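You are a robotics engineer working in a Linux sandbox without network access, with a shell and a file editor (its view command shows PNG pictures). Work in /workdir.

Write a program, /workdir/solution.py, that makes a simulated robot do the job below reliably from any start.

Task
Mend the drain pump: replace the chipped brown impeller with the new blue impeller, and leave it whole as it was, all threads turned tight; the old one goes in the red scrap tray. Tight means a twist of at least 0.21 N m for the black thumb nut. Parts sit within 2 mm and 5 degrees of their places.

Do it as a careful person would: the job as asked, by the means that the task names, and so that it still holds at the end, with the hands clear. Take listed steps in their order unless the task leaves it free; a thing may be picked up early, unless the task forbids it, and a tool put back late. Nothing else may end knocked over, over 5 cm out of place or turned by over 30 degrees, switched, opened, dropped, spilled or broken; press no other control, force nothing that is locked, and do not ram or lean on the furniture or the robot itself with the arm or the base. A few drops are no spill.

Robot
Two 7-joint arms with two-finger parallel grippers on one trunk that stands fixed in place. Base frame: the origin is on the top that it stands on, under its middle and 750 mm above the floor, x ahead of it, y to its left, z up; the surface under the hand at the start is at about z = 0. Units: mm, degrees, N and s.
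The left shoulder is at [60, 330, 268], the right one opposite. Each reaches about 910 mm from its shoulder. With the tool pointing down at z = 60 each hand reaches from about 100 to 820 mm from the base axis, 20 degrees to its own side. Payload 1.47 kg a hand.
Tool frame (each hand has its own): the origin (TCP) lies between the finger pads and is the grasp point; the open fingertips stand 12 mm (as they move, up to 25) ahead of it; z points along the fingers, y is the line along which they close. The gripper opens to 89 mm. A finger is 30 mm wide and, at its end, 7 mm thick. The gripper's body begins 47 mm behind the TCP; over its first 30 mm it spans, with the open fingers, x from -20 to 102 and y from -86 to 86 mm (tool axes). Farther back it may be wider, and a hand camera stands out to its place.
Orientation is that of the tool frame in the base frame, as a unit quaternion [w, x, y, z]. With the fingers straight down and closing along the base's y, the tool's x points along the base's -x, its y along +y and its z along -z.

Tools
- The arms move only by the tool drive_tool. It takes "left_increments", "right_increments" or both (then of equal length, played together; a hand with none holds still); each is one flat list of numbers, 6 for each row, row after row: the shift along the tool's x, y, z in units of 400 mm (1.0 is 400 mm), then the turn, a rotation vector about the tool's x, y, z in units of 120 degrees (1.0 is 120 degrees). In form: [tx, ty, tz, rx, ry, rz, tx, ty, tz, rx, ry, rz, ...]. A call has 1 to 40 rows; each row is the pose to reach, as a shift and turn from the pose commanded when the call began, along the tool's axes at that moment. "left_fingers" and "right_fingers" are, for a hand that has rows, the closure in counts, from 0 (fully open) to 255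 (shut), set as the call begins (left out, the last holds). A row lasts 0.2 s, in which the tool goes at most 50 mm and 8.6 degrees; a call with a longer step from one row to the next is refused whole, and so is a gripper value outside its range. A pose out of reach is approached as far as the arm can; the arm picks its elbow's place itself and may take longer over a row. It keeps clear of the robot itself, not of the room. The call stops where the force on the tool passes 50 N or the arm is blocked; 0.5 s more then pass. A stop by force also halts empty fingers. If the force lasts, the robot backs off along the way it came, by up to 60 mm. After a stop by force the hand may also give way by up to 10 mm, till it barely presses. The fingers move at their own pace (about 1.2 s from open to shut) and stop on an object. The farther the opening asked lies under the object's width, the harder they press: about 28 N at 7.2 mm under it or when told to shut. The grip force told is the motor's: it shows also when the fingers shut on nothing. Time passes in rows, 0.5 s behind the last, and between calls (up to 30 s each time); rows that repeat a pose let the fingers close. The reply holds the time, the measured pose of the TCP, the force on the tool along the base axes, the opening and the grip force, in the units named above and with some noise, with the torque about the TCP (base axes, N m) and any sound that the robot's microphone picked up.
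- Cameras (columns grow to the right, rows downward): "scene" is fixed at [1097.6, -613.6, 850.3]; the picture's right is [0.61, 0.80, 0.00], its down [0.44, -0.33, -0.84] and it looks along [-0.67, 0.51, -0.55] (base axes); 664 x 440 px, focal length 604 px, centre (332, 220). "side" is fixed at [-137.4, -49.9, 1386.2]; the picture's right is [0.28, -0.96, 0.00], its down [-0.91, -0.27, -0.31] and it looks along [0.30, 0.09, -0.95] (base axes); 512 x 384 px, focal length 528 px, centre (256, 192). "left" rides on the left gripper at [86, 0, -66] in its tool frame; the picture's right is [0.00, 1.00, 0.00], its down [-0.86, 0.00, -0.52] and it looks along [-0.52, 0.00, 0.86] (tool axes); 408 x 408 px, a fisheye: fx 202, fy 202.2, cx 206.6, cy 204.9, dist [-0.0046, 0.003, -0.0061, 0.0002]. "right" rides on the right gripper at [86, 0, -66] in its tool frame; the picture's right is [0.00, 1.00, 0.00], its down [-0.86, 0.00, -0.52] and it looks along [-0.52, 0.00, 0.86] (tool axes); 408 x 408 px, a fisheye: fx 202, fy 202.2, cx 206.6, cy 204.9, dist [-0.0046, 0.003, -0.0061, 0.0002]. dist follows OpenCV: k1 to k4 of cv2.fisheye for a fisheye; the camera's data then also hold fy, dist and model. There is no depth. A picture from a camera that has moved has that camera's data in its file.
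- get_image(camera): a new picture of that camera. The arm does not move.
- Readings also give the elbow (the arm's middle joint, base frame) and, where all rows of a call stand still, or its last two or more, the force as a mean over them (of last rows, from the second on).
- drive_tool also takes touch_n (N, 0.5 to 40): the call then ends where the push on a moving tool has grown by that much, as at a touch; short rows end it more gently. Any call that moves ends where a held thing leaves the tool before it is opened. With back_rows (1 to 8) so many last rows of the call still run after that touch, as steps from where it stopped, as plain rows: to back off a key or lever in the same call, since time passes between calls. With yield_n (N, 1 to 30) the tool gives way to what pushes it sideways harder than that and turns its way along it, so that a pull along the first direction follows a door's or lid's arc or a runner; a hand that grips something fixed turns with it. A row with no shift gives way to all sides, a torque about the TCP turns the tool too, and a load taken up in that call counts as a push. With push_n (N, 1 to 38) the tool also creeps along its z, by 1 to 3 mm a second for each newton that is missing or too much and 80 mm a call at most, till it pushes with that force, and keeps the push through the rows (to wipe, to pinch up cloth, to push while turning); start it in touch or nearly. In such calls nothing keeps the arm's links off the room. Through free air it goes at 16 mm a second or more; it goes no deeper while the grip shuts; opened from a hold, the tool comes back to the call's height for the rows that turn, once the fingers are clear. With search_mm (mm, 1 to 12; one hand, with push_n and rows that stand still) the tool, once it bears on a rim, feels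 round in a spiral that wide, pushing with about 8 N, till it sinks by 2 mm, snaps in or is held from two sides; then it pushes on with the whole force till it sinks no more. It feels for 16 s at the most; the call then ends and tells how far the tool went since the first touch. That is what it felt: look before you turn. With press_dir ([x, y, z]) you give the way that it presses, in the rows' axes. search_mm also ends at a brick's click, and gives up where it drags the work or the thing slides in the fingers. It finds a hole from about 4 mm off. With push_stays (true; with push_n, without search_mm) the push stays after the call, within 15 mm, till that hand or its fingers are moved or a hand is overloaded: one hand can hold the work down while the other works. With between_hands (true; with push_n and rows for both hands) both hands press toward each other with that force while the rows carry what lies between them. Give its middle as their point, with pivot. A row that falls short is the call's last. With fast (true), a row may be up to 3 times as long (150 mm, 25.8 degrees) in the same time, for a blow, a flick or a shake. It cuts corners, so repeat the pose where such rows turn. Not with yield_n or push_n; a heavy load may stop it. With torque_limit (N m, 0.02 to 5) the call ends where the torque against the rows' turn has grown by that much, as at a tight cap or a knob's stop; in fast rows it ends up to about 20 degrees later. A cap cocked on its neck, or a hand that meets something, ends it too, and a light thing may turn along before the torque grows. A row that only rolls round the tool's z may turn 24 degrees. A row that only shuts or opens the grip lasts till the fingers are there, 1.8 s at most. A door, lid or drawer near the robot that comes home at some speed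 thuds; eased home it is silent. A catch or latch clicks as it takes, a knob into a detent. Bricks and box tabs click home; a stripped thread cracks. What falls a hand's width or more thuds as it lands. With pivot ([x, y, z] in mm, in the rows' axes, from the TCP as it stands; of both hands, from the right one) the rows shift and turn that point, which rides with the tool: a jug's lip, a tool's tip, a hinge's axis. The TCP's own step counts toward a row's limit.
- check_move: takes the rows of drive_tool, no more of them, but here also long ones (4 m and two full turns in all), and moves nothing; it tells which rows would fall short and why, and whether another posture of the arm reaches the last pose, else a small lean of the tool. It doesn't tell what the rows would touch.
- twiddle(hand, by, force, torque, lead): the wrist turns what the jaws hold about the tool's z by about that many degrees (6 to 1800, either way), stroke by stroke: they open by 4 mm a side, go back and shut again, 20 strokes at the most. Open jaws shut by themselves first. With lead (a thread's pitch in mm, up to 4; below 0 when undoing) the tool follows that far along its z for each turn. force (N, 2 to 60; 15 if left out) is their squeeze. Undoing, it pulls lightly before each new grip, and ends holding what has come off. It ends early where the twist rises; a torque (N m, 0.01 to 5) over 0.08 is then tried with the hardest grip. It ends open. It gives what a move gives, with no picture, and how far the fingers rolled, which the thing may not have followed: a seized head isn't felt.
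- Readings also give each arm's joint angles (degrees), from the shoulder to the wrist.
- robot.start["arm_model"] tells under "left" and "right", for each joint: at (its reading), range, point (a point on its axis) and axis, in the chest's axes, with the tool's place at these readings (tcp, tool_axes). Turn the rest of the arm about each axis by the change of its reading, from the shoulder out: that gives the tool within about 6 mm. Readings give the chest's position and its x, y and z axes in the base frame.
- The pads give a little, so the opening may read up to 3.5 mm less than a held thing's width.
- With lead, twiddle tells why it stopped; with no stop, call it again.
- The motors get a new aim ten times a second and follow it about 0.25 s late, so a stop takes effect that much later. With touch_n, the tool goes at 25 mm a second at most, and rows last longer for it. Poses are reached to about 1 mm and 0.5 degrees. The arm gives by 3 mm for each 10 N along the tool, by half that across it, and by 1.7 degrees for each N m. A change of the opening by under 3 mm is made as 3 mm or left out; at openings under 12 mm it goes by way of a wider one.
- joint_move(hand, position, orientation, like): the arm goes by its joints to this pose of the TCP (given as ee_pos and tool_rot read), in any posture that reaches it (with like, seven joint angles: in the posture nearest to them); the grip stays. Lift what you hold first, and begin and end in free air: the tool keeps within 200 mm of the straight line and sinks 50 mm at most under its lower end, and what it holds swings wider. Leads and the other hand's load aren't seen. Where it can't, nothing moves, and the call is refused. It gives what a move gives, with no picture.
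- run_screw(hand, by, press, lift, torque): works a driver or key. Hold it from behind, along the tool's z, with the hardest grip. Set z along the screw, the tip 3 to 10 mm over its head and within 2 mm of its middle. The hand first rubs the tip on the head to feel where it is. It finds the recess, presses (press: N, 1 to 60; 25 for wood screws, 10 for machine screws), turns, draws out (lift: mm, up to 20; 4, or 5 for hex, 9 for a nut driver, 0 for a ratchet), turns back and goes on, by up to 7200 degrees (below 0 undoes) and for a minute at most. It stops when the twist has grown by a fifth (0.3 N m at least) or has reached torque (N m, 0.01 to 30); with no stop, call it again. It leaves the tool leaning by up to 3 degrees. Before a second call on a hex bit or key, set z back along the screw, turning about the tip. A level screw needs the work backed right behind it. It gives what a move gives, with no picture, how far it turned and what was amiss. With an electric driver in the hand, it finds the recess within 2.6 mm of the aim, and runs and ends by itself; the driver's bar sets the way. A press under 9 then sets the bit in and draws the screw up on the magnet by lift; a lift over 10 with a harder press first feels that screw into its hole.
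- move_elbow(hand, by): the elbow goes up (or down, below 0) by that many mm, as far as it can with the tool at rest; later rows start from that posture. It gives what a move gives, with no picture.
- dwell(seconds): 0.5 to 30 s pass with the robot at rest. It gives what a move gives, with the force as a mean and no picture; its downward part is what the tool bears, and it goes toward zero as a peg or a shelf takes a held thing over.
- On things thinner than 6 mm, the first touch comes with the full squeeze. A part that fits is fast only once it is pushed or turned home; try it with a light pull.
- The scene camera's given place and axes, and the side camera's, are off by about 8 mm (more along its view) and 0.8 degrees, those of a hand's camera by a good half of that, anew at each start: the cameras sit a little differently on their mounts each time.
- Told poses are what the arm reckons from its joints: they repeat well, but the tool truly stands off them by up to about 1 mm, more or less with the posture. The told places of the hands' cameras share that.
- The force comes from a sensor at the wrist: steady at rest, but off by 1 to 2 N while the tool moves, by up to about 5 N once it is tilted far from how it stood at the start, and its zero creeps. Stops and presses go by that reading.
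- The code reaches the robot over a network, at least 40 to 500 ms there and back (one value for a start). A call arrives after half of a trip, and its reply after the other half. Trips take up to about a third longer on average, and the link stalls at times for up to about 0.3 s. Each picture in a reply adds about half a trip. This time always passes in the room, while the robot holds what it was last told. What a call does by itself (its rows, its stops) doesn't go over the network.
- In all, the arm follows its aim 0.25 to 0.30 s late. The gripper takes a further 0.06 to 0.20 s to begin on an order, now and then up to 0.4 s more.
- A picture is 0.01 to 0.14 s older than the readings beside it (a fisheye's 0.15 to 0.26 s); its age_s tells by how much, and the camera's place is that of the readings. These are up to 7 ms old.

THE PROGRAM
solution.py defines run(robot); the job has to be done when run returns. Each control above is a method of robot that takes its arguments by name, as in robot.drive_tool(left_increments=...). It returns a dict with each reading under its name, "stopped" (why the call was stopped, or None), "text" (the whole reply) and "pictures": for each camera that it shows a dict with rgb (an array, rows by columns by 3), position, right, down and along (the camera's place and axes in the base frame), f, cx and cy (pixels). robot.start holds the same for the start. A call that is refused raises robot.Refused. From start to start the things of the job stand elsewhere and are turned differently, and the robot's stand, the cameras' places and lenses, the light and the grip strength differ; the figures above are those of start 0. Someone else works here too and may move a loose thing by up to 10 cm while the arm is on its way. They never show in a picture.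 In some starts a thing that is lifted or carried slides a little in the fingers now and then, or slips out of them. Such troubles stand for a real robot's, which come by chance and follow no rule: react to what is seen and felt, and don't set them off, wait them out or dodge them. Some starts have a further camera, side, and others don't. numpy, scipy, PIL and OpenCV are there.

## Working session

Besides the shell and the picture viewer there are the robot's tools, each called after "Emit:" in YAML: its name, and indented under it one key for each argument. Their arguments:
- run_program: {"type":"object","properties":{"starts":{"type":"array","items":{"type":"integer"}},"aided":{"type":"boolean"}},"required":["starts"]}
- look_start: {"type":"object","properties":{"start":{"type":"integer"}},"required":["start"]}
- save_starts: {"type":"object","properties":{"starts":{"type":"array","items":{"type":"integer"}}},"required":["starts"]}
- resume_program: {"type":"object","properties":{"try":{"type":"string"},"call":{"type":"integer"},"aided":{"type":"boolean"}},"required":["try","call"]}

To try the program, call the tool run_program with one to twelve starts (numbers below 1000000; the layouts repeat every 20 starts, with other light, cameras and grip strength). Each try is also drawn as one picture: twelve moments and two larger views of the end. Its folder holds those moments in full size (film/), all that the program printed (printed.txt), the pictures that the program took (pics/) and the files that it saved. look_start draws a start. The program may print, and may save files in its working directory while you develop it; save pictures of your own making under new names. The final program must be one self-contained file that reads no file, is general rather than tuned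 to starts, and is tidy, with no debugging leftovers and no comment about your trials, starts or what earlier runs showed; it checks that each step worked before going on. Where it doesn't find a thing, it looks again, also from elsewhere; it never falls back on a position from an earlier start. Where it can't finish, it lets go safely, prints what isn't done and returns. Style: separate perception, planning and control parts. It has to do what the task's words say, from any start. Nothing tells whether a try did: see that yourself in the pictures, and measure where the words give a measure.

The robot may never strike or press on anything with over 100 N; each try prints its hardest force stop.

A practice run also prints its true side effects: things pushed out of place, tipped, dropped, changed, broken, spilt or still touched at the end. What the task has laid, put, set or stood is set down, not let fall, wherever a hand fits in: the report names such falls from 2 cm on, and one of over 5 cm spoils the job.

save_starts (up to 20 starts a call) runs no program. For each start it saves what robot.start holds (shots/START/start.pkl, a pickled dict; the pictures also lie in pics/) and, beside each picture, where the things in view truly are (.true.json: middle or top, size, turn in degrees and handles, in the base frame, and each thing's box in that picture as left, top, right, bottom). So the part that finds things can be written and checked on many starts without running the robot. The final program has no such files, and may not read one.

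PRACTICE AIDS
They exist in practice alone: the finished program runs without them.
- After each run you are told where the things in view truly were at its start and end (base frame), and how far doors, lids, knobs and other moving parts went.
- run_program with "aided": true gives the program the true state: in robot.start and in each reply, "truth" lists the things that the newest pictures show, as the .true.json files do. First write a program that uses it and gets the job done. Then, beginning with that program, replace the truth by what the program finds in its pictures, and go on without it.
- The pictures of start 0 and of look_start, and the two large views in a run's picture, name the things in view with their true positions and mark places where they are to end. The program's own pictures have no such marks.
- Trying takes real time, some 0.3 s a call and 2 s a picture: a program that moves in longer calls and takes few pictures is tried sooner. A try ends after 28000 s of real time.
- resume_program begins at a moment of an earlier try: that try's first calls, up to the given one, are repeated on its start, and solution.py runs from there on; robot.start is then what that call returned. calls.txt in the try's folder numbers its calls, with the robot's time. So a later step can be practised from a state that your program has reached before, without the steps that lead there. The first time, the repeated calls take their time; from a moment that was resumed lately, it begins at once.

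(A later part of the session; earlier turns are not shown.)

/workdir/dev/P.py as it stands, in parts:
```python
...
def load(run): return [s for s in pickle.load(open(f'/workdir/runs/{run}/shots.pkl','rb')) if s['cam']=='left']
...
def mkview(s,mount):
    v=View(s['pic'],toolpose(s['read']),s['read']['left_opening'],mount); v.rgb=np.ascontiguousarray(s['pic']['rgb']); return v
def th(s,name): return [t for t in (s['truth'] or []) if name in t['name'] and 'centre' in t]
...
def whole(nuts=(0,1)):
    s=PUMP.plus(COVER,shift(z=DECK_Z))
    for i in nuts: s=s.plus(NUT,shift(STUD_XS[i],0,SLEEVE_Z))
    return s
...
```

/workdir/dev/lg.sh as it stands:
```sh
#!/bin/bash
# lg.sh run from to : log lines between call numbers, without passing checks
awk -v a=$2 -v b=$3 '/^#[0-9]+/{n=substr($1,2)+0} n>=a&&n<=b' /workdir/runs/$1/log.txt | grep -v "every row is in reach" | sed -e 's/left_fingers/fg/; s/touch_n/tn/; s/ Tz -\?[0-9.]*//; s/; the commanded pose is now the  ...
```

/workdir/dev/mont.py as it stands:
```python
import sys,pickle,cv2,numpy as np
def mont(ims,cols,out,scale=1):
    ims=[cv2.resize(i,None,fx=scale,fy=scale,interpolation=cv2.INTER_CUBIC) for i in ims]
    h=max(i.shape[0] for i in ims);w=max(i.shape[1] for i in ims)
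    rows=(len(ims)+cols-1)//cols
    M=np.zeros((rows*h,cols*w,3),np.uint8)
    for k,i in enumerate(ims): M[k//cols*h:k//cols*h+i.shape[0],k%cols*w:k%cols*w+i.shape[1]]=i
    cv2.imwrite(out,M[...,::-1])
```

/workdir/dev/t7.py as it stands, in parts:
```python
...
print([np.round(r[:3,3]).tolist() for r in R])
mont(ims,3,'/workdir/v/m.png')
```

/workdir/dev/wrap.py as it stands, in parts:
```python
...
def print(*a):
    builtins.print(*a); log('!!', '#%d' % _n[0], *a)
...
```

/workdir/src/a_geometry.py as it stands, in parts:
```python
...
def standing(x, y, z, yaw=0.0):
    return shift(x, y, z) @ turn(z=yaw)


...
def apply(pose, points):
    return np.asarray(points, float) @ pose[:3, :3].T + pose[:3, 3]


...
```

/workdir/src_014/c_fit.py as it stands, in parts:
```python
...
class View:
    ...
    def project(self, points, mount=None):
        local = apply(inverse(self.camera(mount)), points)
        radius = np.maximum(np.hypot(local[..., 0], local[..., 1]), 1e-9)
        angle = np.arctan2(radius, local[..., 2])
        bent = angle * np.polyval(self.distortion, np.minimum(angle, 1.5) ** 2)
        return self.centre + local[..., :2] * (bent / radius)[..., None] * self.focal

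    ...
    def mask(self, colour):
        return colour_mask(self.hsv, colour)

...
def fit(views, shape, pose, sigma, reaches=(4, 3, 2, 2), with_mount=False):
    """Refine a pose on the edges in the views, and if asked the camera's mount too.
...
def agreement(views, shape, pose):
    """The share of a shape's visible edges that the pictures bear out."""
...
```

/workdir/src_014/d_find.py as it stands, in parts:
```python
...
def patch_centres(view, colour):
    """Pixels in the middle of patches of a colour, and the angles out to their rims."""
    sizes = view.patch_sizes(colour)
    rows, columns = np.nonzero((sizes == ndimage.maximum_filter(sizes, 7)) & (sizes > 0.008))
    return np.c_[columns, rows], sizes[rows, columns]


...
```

View /workdir/runs/015_start9/film.png

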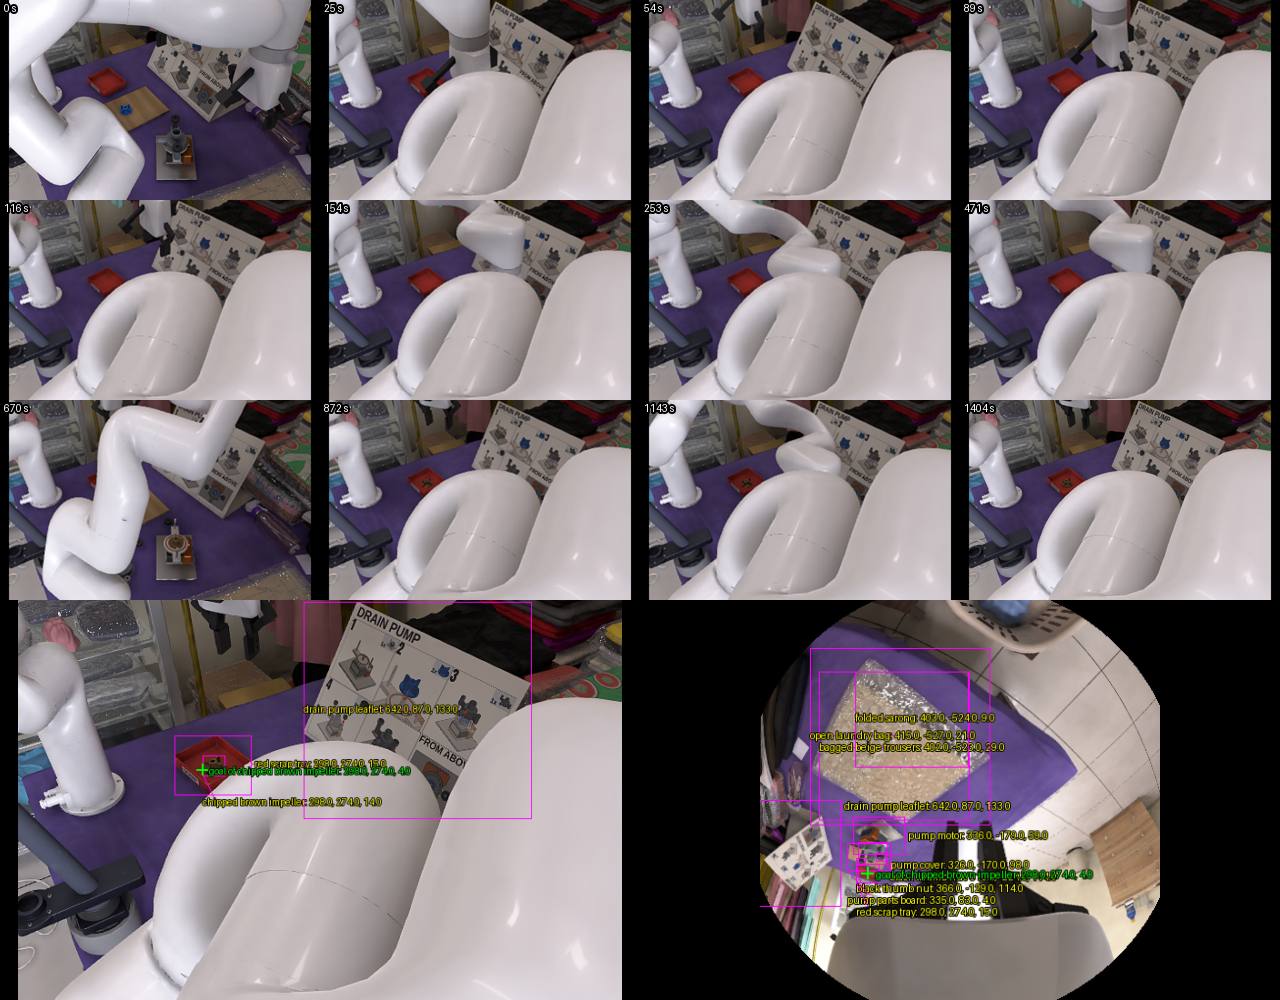

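```bash
cd /workdir/dev; grep -E "find_pump" ../runs/015_start*/log.txt | cut -c9-110 | awk '{print}' | head -70; cat > t9.py <<'EOF'
from P import *
ims=[]
for run,i in (('015_start9',0),('015_start9',2),('015_start3',0)):
    s=load(run)[i]; v=mkview(s,np.zeros(6)); m=th(s,'motor')[0]; T=standing(*m['centre'][:2],0,m['yaw'])
    c=v.project(apply(T,[0,0,50])).astype(int); h=50
    crop=lambda a: cv2.resize(np.ascontiguousarray(a[c[1]-h:c[1]+h,c[0]-h:c[0]+h]),None,fx=4,fy=4,interpolation=cv2.INTER_NEAREST)
    ims+= [v.rgb,crop(v.rgb),crop(np.uint8(v.mask('orange')[...,None]*[255,255,255]))]
    print(run,i,agreement([v],whole(),fit([v],whole(),T,(5,5,6,0,0,4))),patch_centres(v,'orange'))
mont(ims,3,'/workdir/v/m.png')
EOF
python3 t9.py
```

```text
015_start0/log.txt:  * find_pump [264.0 -137.6 0.0] y-93.5 t0.0ag 0.57 0.71 2.8s
015_start0/log.txt:  * find_pump [260.0 -136.3 0.0] y-93.7 t0.0ag 0.72 0.74 1.4s
015_start1/log.txt:  * find_pump [217.8 -197.3 0.0] y-35.1 t0.0ag 0.68 0.59 3.8s
015_start10/log.txt:  * find_pump [326.1 -246.6 0.0] y-103.0 t0.0ag 0.45 0.48 3.7s
015_start11/log.txt:  * find_pump [280.6 -208.8 0.0] y-109.6 t0.0ag 0.46 0.73 3.4s
015_start12/log.txt:  * find_pump [275.3 -188.8 0.0] y-75.3 t0.0ag 0.73 0.65 4.1s
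015_start12/log.txt:  * find_pump [283.6 -192.6 0.0] y-75.5 t0.0ag 0.84 0.77 2.0s
015_start2/log.txt:  * find_pump [290.0 -140.7 0.0] y-44.6 t0.0ag 0.74 0.55 3.1s
015_start2/log.txt:  * find_pump [288.8 -137.3 0.0] y-45.1 t0.0ag 0.83 0.72 1.7s
015_start3/log.txt:  * find_pump [331.8 -231.0 0.0] y-143.9 t0.0ag 0.69 0.55 3.2s
015_start3/log.txt:  * find_pump [325.9 -227.6 0.0] y-146.1 t0.0ag 0.79 0.70 2.9s
015_start3/log.txt:  * find_pump [325.9 -227.9 0.0] y-146.1 t0.0ag 0.79 0.71 2.1s
015_start3/log.txt:  * find_pump [325.6 -227.5 0.0] y-146.5 t0.0ag 0.82 0.72 1.5s
015_start3/log.txt:  * find_pump [325.4 -227.6 0.0] y-146.3 t0.0ag 0.77 0.71 2.6s
015_start3/log.txt:  * find_pump [325.3 -227.4 0.0] y-146.4 t0.0ag 0.82 0.73 2.6s
015_start3/log.txt:  * find_pump [325.2 -227.2 0.0] y-146.6 t0.0ag 0.78 0.69 3.6s
015_start5/log.txt:  * find_pump [242.9 -164.8 0.0] y-25.9 t0.0ag 0.41 0.45 3.7s
015_start6/log.txt:  * find_pump [221.2 -242.7 0.0] y-73.2 t0.0ag 0.65 0.60 3.3s
015_start6/log.txt:  * find_pump [221.3 -245.6 0.0] y-78.2 t0.0ag 0.36 0.46 2.4s
015_start6/log.txt:  * find_pump [221.1 -247.5 0.0] y-72.8 t0.0ag 0.84 0.72 1.7s
015_start7/log.txt:  * find_pump [175.9 -168.9 0.0] y-89.2 t0.0ag 0.64 0.52 3.2s
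015_start8/log.txt:  * find_pump [158.8 -151.2 0.0] y-141.1 t0.0ag 0.74 0.65 4.1s
015_start8/log.txt:  * find_pump [161.1 -150.4 0.0] y-141.5 t0.0ag 0.90 0.74 1.9s
015_start8/log.txt:  * find_pump [161.4 -150.4 0.0] y-141.7 t0.0ag 0.90 0.75 1.9s
015_start8/log.txt:  * find_pump [161.2 -150.4 0.0] y-141.6 t0.0ag 0.89 0.75 1.9s
015_start8/log.txt:  * find_pump [161.4 -150.8 0.0] y-141.6 t0.0ag 0.89 0.73 2.1s
015_start8/log.txt:  * find_pump [161.3 -150.5 0.0] y-141.7 t0.0ag 0.90 0.76 2.2s
015_start8/log.txt:  * find_pump [161.3 -150.4 0.0] y-141.6 t0.0ag 0.90 0.74 2.2s
015_start8/log.txt:  * find_pump [161.4 -150.7 0.0] y-141.6 t0.0ag 0.90 0.74 2.5s
015_start8/log.txt:  * find_pump [161.2 -150.5 0.0] y-141.7 t0.0ag 0.90 0.75 2.5s
015_start9/log.txt:  * find_pump None 2.1s
015_start9/log.txt:  * find_pump None 1.7s
015_start9/log.txt:  * find_pump None 3.4s
015_start9/log.txt:  * find_pump None 4.5s
015_start9/log.txt:  * find_pump [605.6 -69.8 0.0] y-12.2 t0.0ag 0.34 0.48 2.5s
015_start9/log.txt:  * find_pump [707.4 -52.2 0.0] y102.9 t0.0ag 0.41 0.34 1.5s
015_start9/log.txt:  * find_pump None 1.0s
015_start9/log.txt:  * find_pump None 0.9s
015_start9/log.txt:  * find_pump None 2.3s
015_start9/log.txt:  * find_pump [695.8 -97.6 0.0] y97.3 t0.0ag 0.38 0.36 0.35 0.10 0.43 3.4s
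015_start9/log.txt:  * find_pump None 1.5s
015_start9/log.txt:  * find_pump None 1.4s
015_start9/log.txt:  * find_pump None 2.7s
015_start9/log.txt:  * find_pump [332.4 -182.6 0.0] y-121.1 t0.0ag 0.69 0.56 0.70 0.52 0.60 4.3s
015_start9/log.txt:  * find_pump [337.2 -180.3 0.0] y-120.9 t0.0ag 0.79 0.66 1.9s
015_start9/log.txt:  * find_pump [337.0 -180.2 0.0] y-120.9 t0.0ag 0.79 0.67 2.3s
015_start9 0 0.7086294078455428 (array([[244, 269],
       [226, 270],
       [242, 270]]), array([0.01, 0.01, 0.01]))
015_start9 2 0.7022023236178556 (array([], shape=(0, 2), dtype=int64), array([], dtype=float64))
015_start3 0 0.676957832533989 (array([[111, 168],
       [242, 256],
       [222, 257],
       [223, 257],
       [223, 258],
       [224, 258],
       [225, 258]]), array([0.01, 0.01, 0.01, 0.01, 0.01, 0.01, 0.01]))
```

View /workdir/v/m.png

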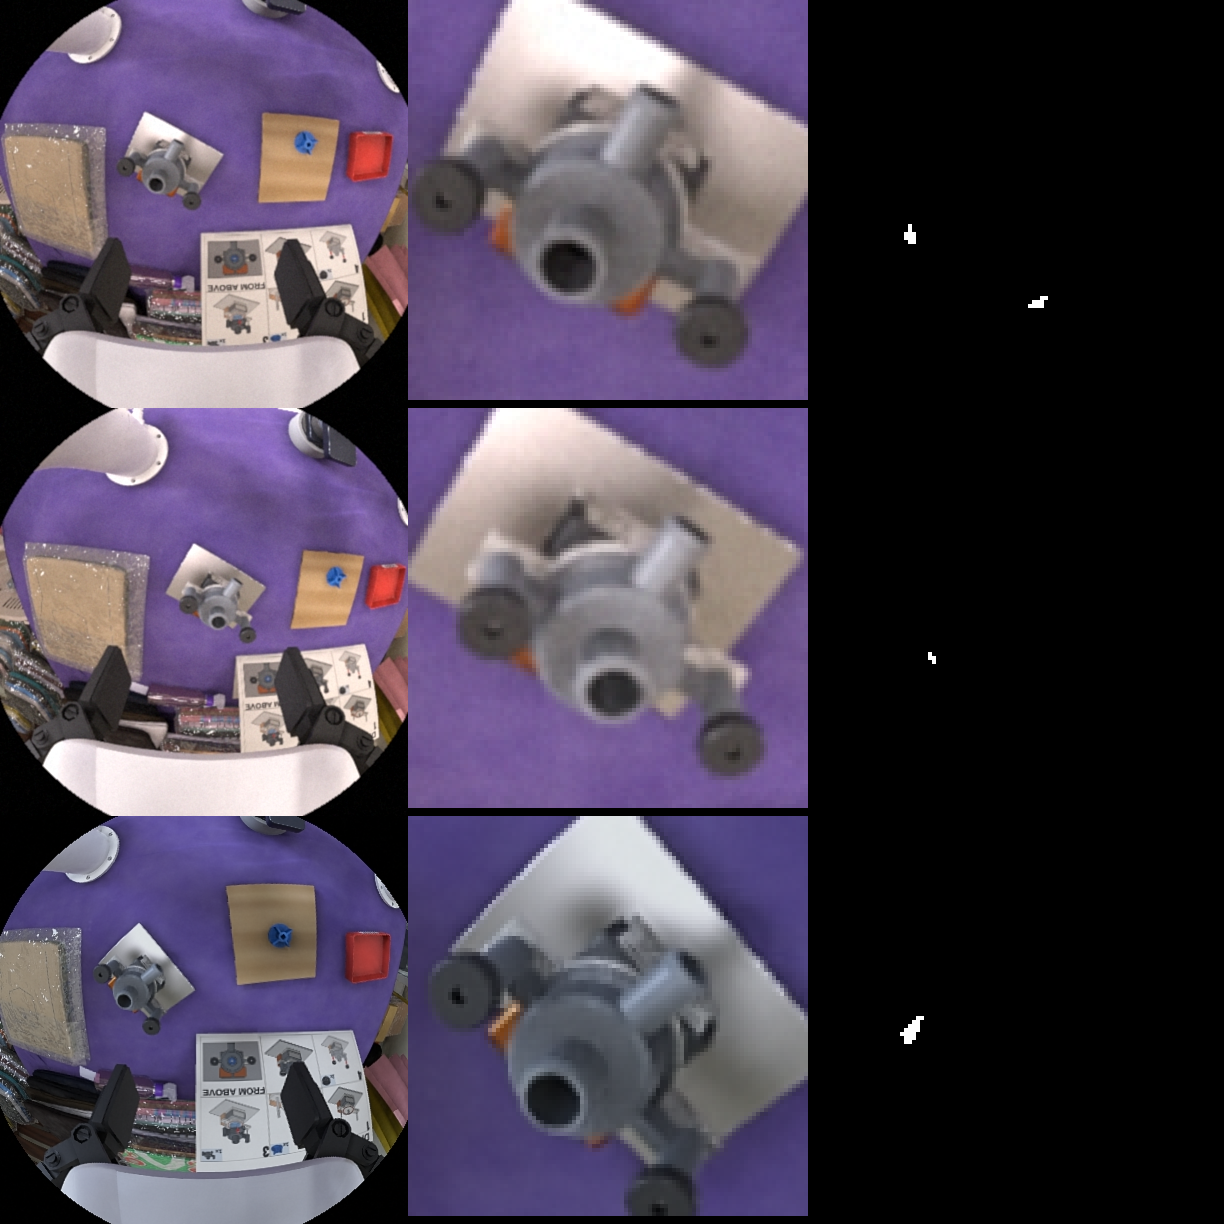

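```bash
cd /workdir; grep -E '^(==|!!)' runs/015_start0/log.txt | cut -c1-130 | sed -n 7,11p; dev/lg.sh 015_start0 118 150 250
```

```text
== put the brown impeller in the scrap tray #113 w837
!! #144 Trying to put the brown impeller in the scrap tray: the brown impeller didn't come to rest at the height of the ground.
!! #149 Trying to put the brown impeller in the scrap tray: the left hand didn't get where it should (it fell short).
!! #157 Trying to put the brown impeller in the scrap tray: the left hand didn't get where it should (None).
!! #161 Trying to put the brown impeller in the scrap tray: the left hand didn't get where it should (it fell short).
#118 t591 w850 joint R0 position=[295.85, -227.63, 289.78] like=[80.0, -45.0, -70.0, 130.0, 0.0, 92.0, 62.0] -> [295.4 -226.8 289.3] y134.2 t135.1 F [-1.0, 0.3, 0.5] op 13.7 J7 69  
#120 t596 w854 drive L16  -> [329.8 140.3 340.3] y-62.1 t180.0 F [0.2, 0.0, -0.7] op 61.2 J7 148  
#121 t598 w855 drive R7  -> [261.4 -192.9 160.6] y134.4 t134.7 F [-1.0, 0.1, 0.5] op 13.7 J7 60  
#122 t604 w860 drive R24 tn=3.5 -> [261.6 -192.9 100.3] y134.4 t134.7 F [-1.4, 0.2, 1.6] op 13.7 J7 51  row 23: TOUCH
#123 t607 w864 drive R10 push_n=32.0 press_dir=[0.71, 0.0, 0.71] push_stays=1.0 -> [264.4 -190.8 100.3] y134.8 t134.2 F [-3.5, 2.2, 30.9] op 13.2 J7 50  
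#125 t611 w870 drive L15 fg=79.0 -> [259.2 -134.9 173.9] y-93.5 t179.7 F [0.3, 0.4, -0.5] op 61.2 J7 159 RF [-4.1, 2.0, 30.9] 
#126 t613 w873 drive L5 tn=6.0 -> [259.3 -135.2 152.0] y-93.5 t179.7 F [0.5, 0.2, -0.5] op 60.8 J7 160 RF [-4.1, 1.7, 31.1] 
#127 pic28 motor 260,-135,59 -94 0; blue 264,121,18 172 0; cover 126,-134,26 -87 0; nut 379,-91,9 -127 0; nut 214,44,17 -92 0; brown 260,-135,82 -94 0
  * follow_pump [259.8 -135.2 0.0] y-93.8 t0.0ag 0.84 0.1s
  * find_on_pegs brown impeller -0.0ag 0.66 0.1s
#128 t617 w879 drive L11 tn=6.0 -> [259.3 -135.1 99.5] y-94.0 t179.8 F [0.3, 0.3, -0.5] op 60.8 J7 162 RF [-4.3, 1.6, 30.8] 
#129 t620 w881 drive L1 fg=255.0 -> [259.7 -135.1 99.0] y-93.9 t179.7 F [0.5, 0.0, -0.7] op 45.6 J7 162 RF [-3.8, 1.8, 31.2] 
#130 t625 w888 drive L20  -> [259.1 -135.2 129.0] y-93.9 t179.8 F [0.2, 0.5, -1.1] op 45.6 J7 160 RF [-4.0, 1.6, 31.0] 
#131 t626 w890 drive L4  -> [259.6 -134.9 135.0] y-93.9 t179.8 F [0.1, 0.1, -0.8] op 45.6 J7 160 RF [-4.1, 1.6, 31.4] 
#132 t628 w893 drive L5 tn=8.0 -> [259.7 -135.0 155.5] y-93.9 t179.8 F [-0.1, 0.1, -0.8] op 45.6 J7 159 RF [-4.0, 1.6, 31.2] 
#133 t630 w895 drive R2  -> [261.5 -192.4 106.5] y134.6 t134.9 F [-1.0, 0.0, 0.2] op 13.7 J7 52  
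#134 t634 w899 drive R17  -> [360.6 -293.4 247.8] y134.6 t134.9 F [-0.9, -0.1, 0.5] op 13.7 J7 53  
#136 t640 w905 drive L20  -> [246.9 17.6 60.9] y-103.8 t179.8 F [0.3, -0.1, -0.5] op 45.6 J7 134  
#137 t645 w911 drive L20  -> [226.2 258.8 104.9] y-120.2 t179.7 F [0.2, 0.0, -0.7] op 45.6 J7 105  
#138 t647 w913 drive L2  -> [226.1 258.8 104.8] y-120.2 t179.7 F [0.1, 0.0, -0.7] op 45.6 J7 105  
#139 pic29 motor 260,-135,59 -94 0; blue 264,121,18 172 0; cover 126,-134,26 -87 0; nut 379,-91,9 -127 0; nut 214,44,17 -92 0; brown 224,256,76 -120 0
#140 t652 w919 drive L15  -> [259.9 317.1 105.2] y-120.1 t180.0 F [0.2, 0.0, -0.7] op 45.6 J7 97  
#141 pic30 motor 260,-135,59 -94 0; blue 264,121,18 172 0; cover 126,-134,26 -87 0; nut 379,-91,9 -127 0; nut 214,44,17 -92 0; brown 258,314,76 -120 0
  * find_rectangle red[258.9 316.6 0.0] y101.3 t0.0ag 0.54 0.66 0.2s
#143 t657 w925 drive L12  -> [259.4 316.8 51.2] y-165.1 t179.8 F [0.1, 0.3, -0.7] op 45.6 J7 58  
#144 t659 w927 drive L17 tn=3.5 -> [260.0 316.7 42.4] y-165.1 t179.8 F [0.0, 0.2, -0.3] op 45.6 J7 59  row 6: TOUCH
!! #144 Trying to put the brown impeller in the scrap tray: the brown impeller didn't come to rest at the height of the ground.
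#145 t662 w931 drive L10 tn=12.0 -> [259.0 316.6 92.3] y-165.1 t179.9 F [0.1, 0.1, -1.0] op 45.6 J7 56  
#147 t668 w939 drive L20  -> [318.7 75.5 60.5] y-170.6 t179.7 F [0.2, 0.0, -0.8] op 45.6 J7 74  
#148 t673 w945 drive L20  -> [363.4 -112.9 154.8] y-175.0 t180.0 F [0.3, 0.0, -1.0] op 45.6 J7 90  
#149 t674 w947 drive L20  -> [368.1 -124.8 176.9] y-175.3 t179.9 F [0.3, 0.2, -0.7] op 45.6 J7 97  
!! #149 Trying to put the brown impeller in the scrap tray: the left hand didn't get where it should (it fell short).
#150 t678 w950 drive L11 tn=12.0 -> [369.9 -123.5 217.8] y-175.0 t179.5 F [0.3, 0.1, -1.1] op 45.6 J7 92  
```

View /workdir/runs/015_start0/film.png

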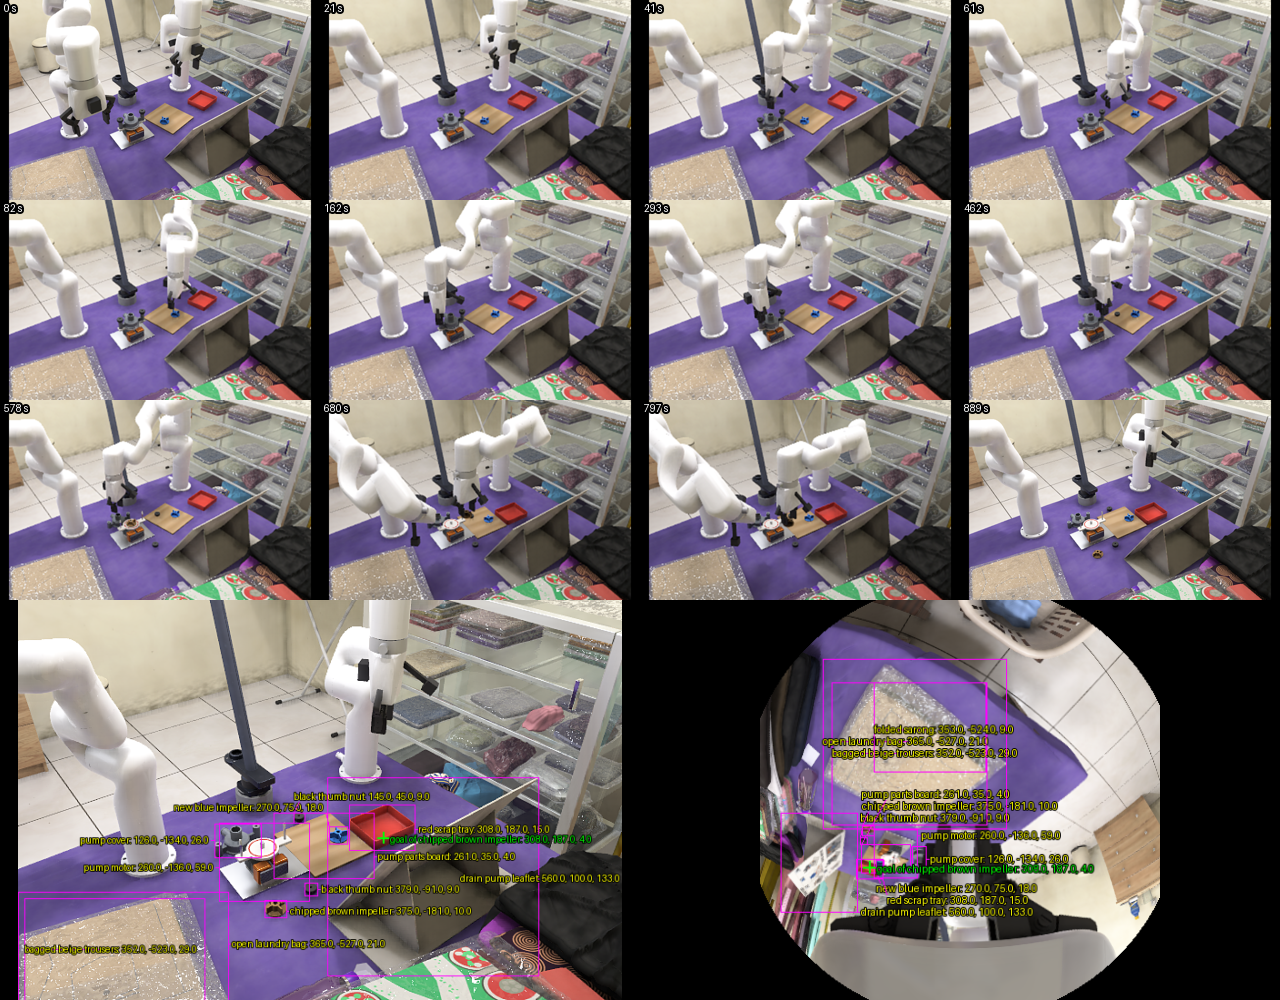

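```bash
cd /workdir; grep -E '^(!!)' runs/015_start8/log.txt | head -3| cut -c1-130;  grep -E '^(!!)' runs/015_start3/log.txt | cut -c1-130; grep -E '^(!!)' runs/015_start2/log.txt | cut -c1-130; echo; grep -n -B6 -m1 "can't get at a place" runs/015_start8/log.txt | cut -c1-250; echo; grep -B8 -m1 "can't get at the place" runs/015_start2/log.txt | cut -c1-330; echo;  grep -B8 -m1 "can't get at the brown" runs/015_start9/log.txt | cut -c1-330
```

```text
!! #161 Trying to put the brown impeller in the scrap tray: the hand can't get at a place to put it down.
!! #189 Trying to put the brown impeller in the scrap tray: the brown impeller no longer lies where it was seen.
!! #231 Trying to put the brown impeller in the scrap tray: the hand can't get at a place to put it down.
!! #193 Trying to fit the blue impeller: the hand can't get at the blue impeller.
!! #231 Trying to fit the blue impeller: the hand can't get at the blue impeller.
!! #280 Trying to fit the blue impeller: the blue impeller stood 6.7 mm above its seat.
!! #283 Trying to fit the blue impeller: the blue impeller slipped out of the fingers.
!! #346 Trying to fit the blue impeller: the hand can't get at the blue impeller.
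!! #396 Trying to fit the blue impeller: the blue impeller stood 6.0 mm above its seat.
!! #459 Trying to fit the blue impeller: the hand can't get at the blue impeller.
!! #498 Trying to fit the blue impeller: the hand can't get at the blue impeller.
!! #505 Not done: fit the blue impeller; put the cover back; screw on the first thumb nut; screw on the second thumb nut; check th
!! #168 Trying to fit the blue impeller: the hand can't get at the place of the blue impeller.
!! #338 The pump is mended.

203-#156 check l 10 left hand would fall short: row 8, 9, 10 (row 8: joint 2, 4 at its end (1 is at the shoulder); short by 10.0 mm and 0.0 degrees; another posture of the arm reaches the last pose)
204-#157 check l 30 left hand would fall short: row 28, 29, 30 (row 28: joint 2, 4 at its end (1 is at the shoulder); short by 9.0 mm and 0.0 degrees; another posture of the arm reaches the last pose)
205-#158 check l 19 left hand would fall short: row 17, 18, 19 (row 17: joint 2, 4 at its end (1 is at the shoulder); short by 10.0 mm and 0.0 degrees; another posture of the arm reaches the last pose)
206-#159 check l 12 left hand would fall short: row 10, 11, 12 (row 10: joint 2, 4 at its end (1 is at the shoulder); short by 10.0 mm and 0.0 degrees; another posture of the arm reaches the last pose)
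207-#160 check l 31 left hand would fall short: row 29, 30, 31 (row 29: joint 2, 4 at its end (1 is at the shoulder); short by 9.0 mm and 0.0 degrees; another posture of the arm reaches the last pose)
208-#161 check l 19 left hand would fall short: row 17, 18, 19 (row 17: joint 2, 4 at its end (1 is at the shoulder); short by 12.0 mm and 0.0 degrees; another posture of the arm reaches the last pose)
209:!! #161 Trying to put the brown impeller in the scrap tray: the hand can't get at a place to put it down.

  * follow_part blue impeller[335.5 47.8 8.0] y44.4 t0.0ag 0.80 0.77 0.79 0.2s
#163 t648 w908 drive L8 touch_n=6.0 -> [336.0 47.3 35.0] y-135.7 t179.8 F [0.5, -0.2, 0.5] Tz 0.0 op 61.6 J7 123  
#164 t651 w910 drive L1 left_fingers=255.0 -> [336.1 47.5 35.2] y-135.7 t179.7 F [0.4, -0.4, 0.8] Tz 0.0 op 45.6 J7 123  
#165 pic32 motor 288,-138,59 -45 0; blue 334,47,18 -136 0; cover 141,153,26 -99 0; nut 183,-33,9 -39 0; nut 364,-47,9 -47 0; brown 256,319,14 -150 0
  * find_in_hand blue impeller slid=False [-0.3 -0.8 27.2] y179.9 t179.7 -> [-0.3 -0.3 27.2] y179.7 t178.8 ag 0.71 world [335.8 47.5 8.0] y44.6 t1.4 0.1s
#166 t653 w913 drive L4 touch_n=8.0 -> [335.7 47.7 49.9] y-135.7 t179.7 F [0.3, -0.5, 0.2] Tz 0.01 op 45.6 J7 121  
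#167 check l 23 left hand would fall short: row 17, 18, 19, 20, 21, 22, 23 (row 17: joint 1 at its end (1 is at the shoulder); short by 4.0 mm and 1.0 degrees; another posture of the arm reaches the last pose)
#168 check l 22 left hand would fall short: row 14, 15, 16, 17, 18, 19, 20, 21, 22 (row 14: joint 1, 7 at its end (1 is at the shoulder); short by 6.0 mm and 119.0 degrees; another posture of the arm reaches the last pose)
!! #168 Trying to fit the blue impeller: the hand can't get at the place of the blue impeller.

#168 t665 w978 joint R0 position=[421.87, -119.03, 289.78] like=[80.0, -45.0, -70.0, 130.0, 0.0, 92.0, 62.0] -> [422.2 -119.1 290.1] y-168.8 t135.0 F [-0.5, 0.2, -0.3] Tz 0.09 op 13.1 J7 15  
#169 check r 2 every row is in reach
#170 t670 w982 drive L20  -> [331.2 139.7 339.4] y85.4 t179.9 F [-0.2, -0.1, -0.1] Tz 0.01 op 60.8 J7 -45  
#171 t671 w983 drive L2  -> [331.2 139.7 339.3] y85.4 t179.9 F [-0.3, -0.1, -0.1] Tz 0.0 op 60.8 J7 -45  
#172 t674 w985 drive R7  -> [373.4 -128.4 160.0] y-168.8 t135.1 F [-0.3, 0.6, -0.1] Tz 0.11 op 13.1 J7 12  
#173 t679 w989 drive R24 touch_n=3.5 -> [373.0 -128.8 100.5] y-169.0 t135.0 F [-0.9, -0.1, 0.3] Tz 0.07 op 13.1 J7 11  row 23: TOUCH
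#174 t681 w993 drive R10 push_n=32.0 press_dir=[0.71, 0.0, 0.71] push_stays=1.0 -> [373.4 -128.6 100.3] y-168.9 t134.2 F [-8.8, -5.1, 31.0] Tz 0.06 op 13.4 J7 11  
#175 check l 18 left hand would fall short: row 13, 14, 15, 16, 17, 18 (row 13: the arm would meet the other arm; short by 32.0 mm and 3.0 degrees; another posture of the arm reaches the last pose)
!! #175 Trying to put the brown impeller in the scrap tray: the hand can't get at the brown impeller.
```

```bash
cd /workdir; grep -B12 -m1 "can't get at the blue" runs/015_start3/log.txt | cut -c1-300; echo ...; grep -B50 -m1 "stood 6.7" runs/015_start3/log.txt | grep -v "in reach" | cut -c1-220 | head -24
```

```text
#184 pic37 motor 326,-227,59 -146 0; blue 326,-227,90 124 1; cover 141,-143,26 156 0; nut 388,-79,9 168 0; nut 238,-125,9 -149 0
  * follow_pump [326.2 -226.7 0.0] y-146.0 t0.0ag 0.84 0.1s
  * find_on_pegs blue impeller 8.4ag 0.74 0.1s
#185 t652 w972 drive L18  -> [330.0 141.0 339.5] y-145.2 t179.9 F [0.0, 0.1, 0.0] Tz 0.01 op 61.3 J7 93  
#186 t656 w974 joint R0 position=[429.98, -184.52, 289.78] like=[80.0, -45.0, -70.0, 130.0, 0.0, 92.0, 62.0] -> [429.4 -183.7 289.7] y-169.8 t135.0 F [-0.1, -1.4, 1.2] Tz -0.15 op 13.2 J7 8  
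#187 check r 2 every row is in reach
#188 t661 w978 drive L20  -> [330.2 140.3 339.4] y76.2 t179.7 F [-0.3, 0.3, -0.1] Tz 0.01 op 61.3 J7 -22  
#189 t662 w979 drive L5  -> [330.0 140.3 339.4] y63.2 t179.7 F [-0.2, 0.3, 0.0] Tz 0.01 op 61.3 J7 -33  
#190 t664 w980 drive R7  -> [381.1 -193.2 160.2] y-170.2 t134.9 F [-0.2, -1.1, 1.1] Tz -0.12 op 13.2 J7 6  
#191 t669 w984 drive R24 touch_n=3.5 -> [382.2 -193.2 100.5] y-170.3 t134.9 F [-0.2, -1.2, 1.8] Tz -0.12 op 13.2 J7 5  row 23: TOUCH
#192 t672 w987 drive R10 push_n=32.0 press_dir=[0.71, 0.0, 0.71] push_stays=1.0 -> [382.4 -192.9 100.4] y-170.2 t134.5 F [-5.8, -3.9, 30.1] Tz -0.13 op 13.2 J7 5  
#193 check l 19 left hand would fall short: row 13, 14, 15, 16, 17, 18, 19 (row 13: joint 1 at its end (1 is at the shoulder); short by 19.0 mm and 1.0 degrees; another posture of the arm reaches the last pose)
!! #193 Trying to fit the blue impeller: the hand can't get at the blue impeller.
...
#242 t785 w1085 drive L12  -> [299.9 130.1 310.7] y0.3 t180.0 F [0.0, 0.2, 0.2] Tz 0.01 op 60.8 J7 -166  
#243 pic44 motor 326,-227,59 -146 0; blue 326,-227,88 124 3; cover 141,-143,26 156 0; nut 388,-79,9 168 0; nut 238,-125,9 -149 0; brown 262,258,14 45 0
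  * find_pump [325.9 -227.9 0.0] y-146.1 t0.0ag 0.79 0.71 2.1s
  * find_rectangle wood[245.8 21.6 0.0] y97.8 t0.0ag 0.85 0.80 0.1s
  * find_rectangle red[261.3 258.7 0.0] y102.3 t0.0ag 0.66 0.77 0.1s
#244 check l 18 left hand would fall short: row 14, 15, 16, 17, 18 (row 14: joint 7 at its end (1 is at the shoulder); short by 7.0 mm and 78.0 degrees; another posture of the arm reaches the last pose)
#246 t792 w1094 drive L17 left_fingers=79.0 -> [325.5 -228.4 152.4] y33.8 t179.9 F [-0.4, 0.3, 0.3] Tz 0.01 op 60.8 J7 -105  
#247 pic45 motor 326,-227,59 -146 0; blue 326,-227,88 124 3; cover 141,-143,26 156 0; nut 388,-79,9 168 0; nut 238,-125,9 -149 0; brown 262,258,14 45 0
  * follow_pump [325.8 -227.2 0.0] y-146.0 t0.0ag 0.84 0.1s
  * find_on_pegs blue impeller 7.3ag 0.59 0.1s
#248 t794 w1096 drive L1 left_fingers=255.0 -> [325.6 -228.3 152.4] y33.8 t179.9 F [-0.9, 0.6, -0.1] Tz 0.02 op 0.0 J7 -105  
#249 t796 w1097 drive L4  -> [326.4 -227.3 131.1] y33.8 t179.9 F [-0.2, 0.3, -0.2] Tz 0.02 op 0.0 J7 -106  
#250 t796 w1098 drive L2  -> [325.5 -227.3 131.2] y33.8 t179.9 F [-0.4, 0.1, 0.3] Tz 0.02 op 0.0 J7 -106  
#251 t798 w1100 drive L12 touch_n=3.5 -> [325.5 -227.4 122.5] y33.8 t180.0 F [0.1, 0.2, 0.7] Tz 0.01 op 0.0 J7 -106  row 6: TOUCH
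#252 t801 w1103 drive L10 push_n=38.0 -> [326.9 -228.9 121.5] y33.8 t179.8 F [-10.0, 14.3, 36.9] Tz 0.03 op 0.0 J7 -106  
#253 t802 w1105 drive L3  -> [325.6 -227.4 128.7] y33.8 t179.9 F [-0.5, 0.2, 0.2] Tz 0.01 op 0.0 J7 -106  
#254 check l 29 left hand would fall short: row 26, 27, 28, 29 (row 26: joint 7 at its end (1 is at the shoulder); short by 2.0 mm and 51.0 degrees; another posture of the arm reaches the last pose)
#256 t804 w1107 drive L6 left_fingers=79.0 -> [325.3 -227.3 151.5] y34.3 t180.0 F [-0.1, 0.4, 0.1] Tz 0.02 op 61.6 J7 -104  
#257 pic46 motor 326,-227,59 -146 0; blue 327,-227,88 124 4; cover 141,-143,26 156 0; nut 388,-79,9 168 0; nut 238,-125,9 -149 0; brown 262,258,14 45 0
  * follow_pump [326.0 -227.2 0.0] y-146.2 t0.0ag 0.83 0.1s
  * find_on_pegs blue impeller 6.4ag 0.54 0.1s
#259 t809 w1111 drive L20 left_fingers=79.0 -> [326.6 -227.1 152.5] y172.9 t179.7 F [-0.1, 0.2, 0.2] Tz 0.01 op 61.6 J7 27  
#260 t812 w1113 drive L9 left_fingers=79.0 -> [326.0 -226.9 152.2] y-146.3 t179.7 F [-0.1, 0.1, 0.5] Tz 0.02 op 61.6 J7 67  
#261 pic47 motor 326,-227,59 -146 0; blue 327,-227,88 124 4; cover 141,-143,26 156 0; nut 388,-79,9 168 0; nut 238,-125,9 -149 0
```

```bash
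cd /workdir; ls; wc src/*; cat build.sh
```

```text
__pycache__
build.sh
dev
pics
runs
shots
solution.py
src
src_014
start0
tab.py
v
  111   383  3024 src/a_geometry.py
  287  1539 12220 src/b_models.py
  279  1516 13077 src/c_fit.py
  300  1739 14302 src/d_find.py
  307  1823 14307 src/e_plan.py
  303  1290 12694 src/f_control.py
  411  1709 17930 src/g_job.py
 1998  9999 87554 total
#!/bin/bash
# build.sh            -> final solution.py
# build.sh dev [x.py] -> with the dev wrapper (and an extra experiment)
cd /workdir
cat src/[a-h]_*.py > solution.py
if [ "$1" = dev ]; then cat dev/wrap.py >> solution.py; [ -n "$2" ] && cat "$2" >> solution.py; fi
python -m py_compile solution.py && wc -l solution.py
```

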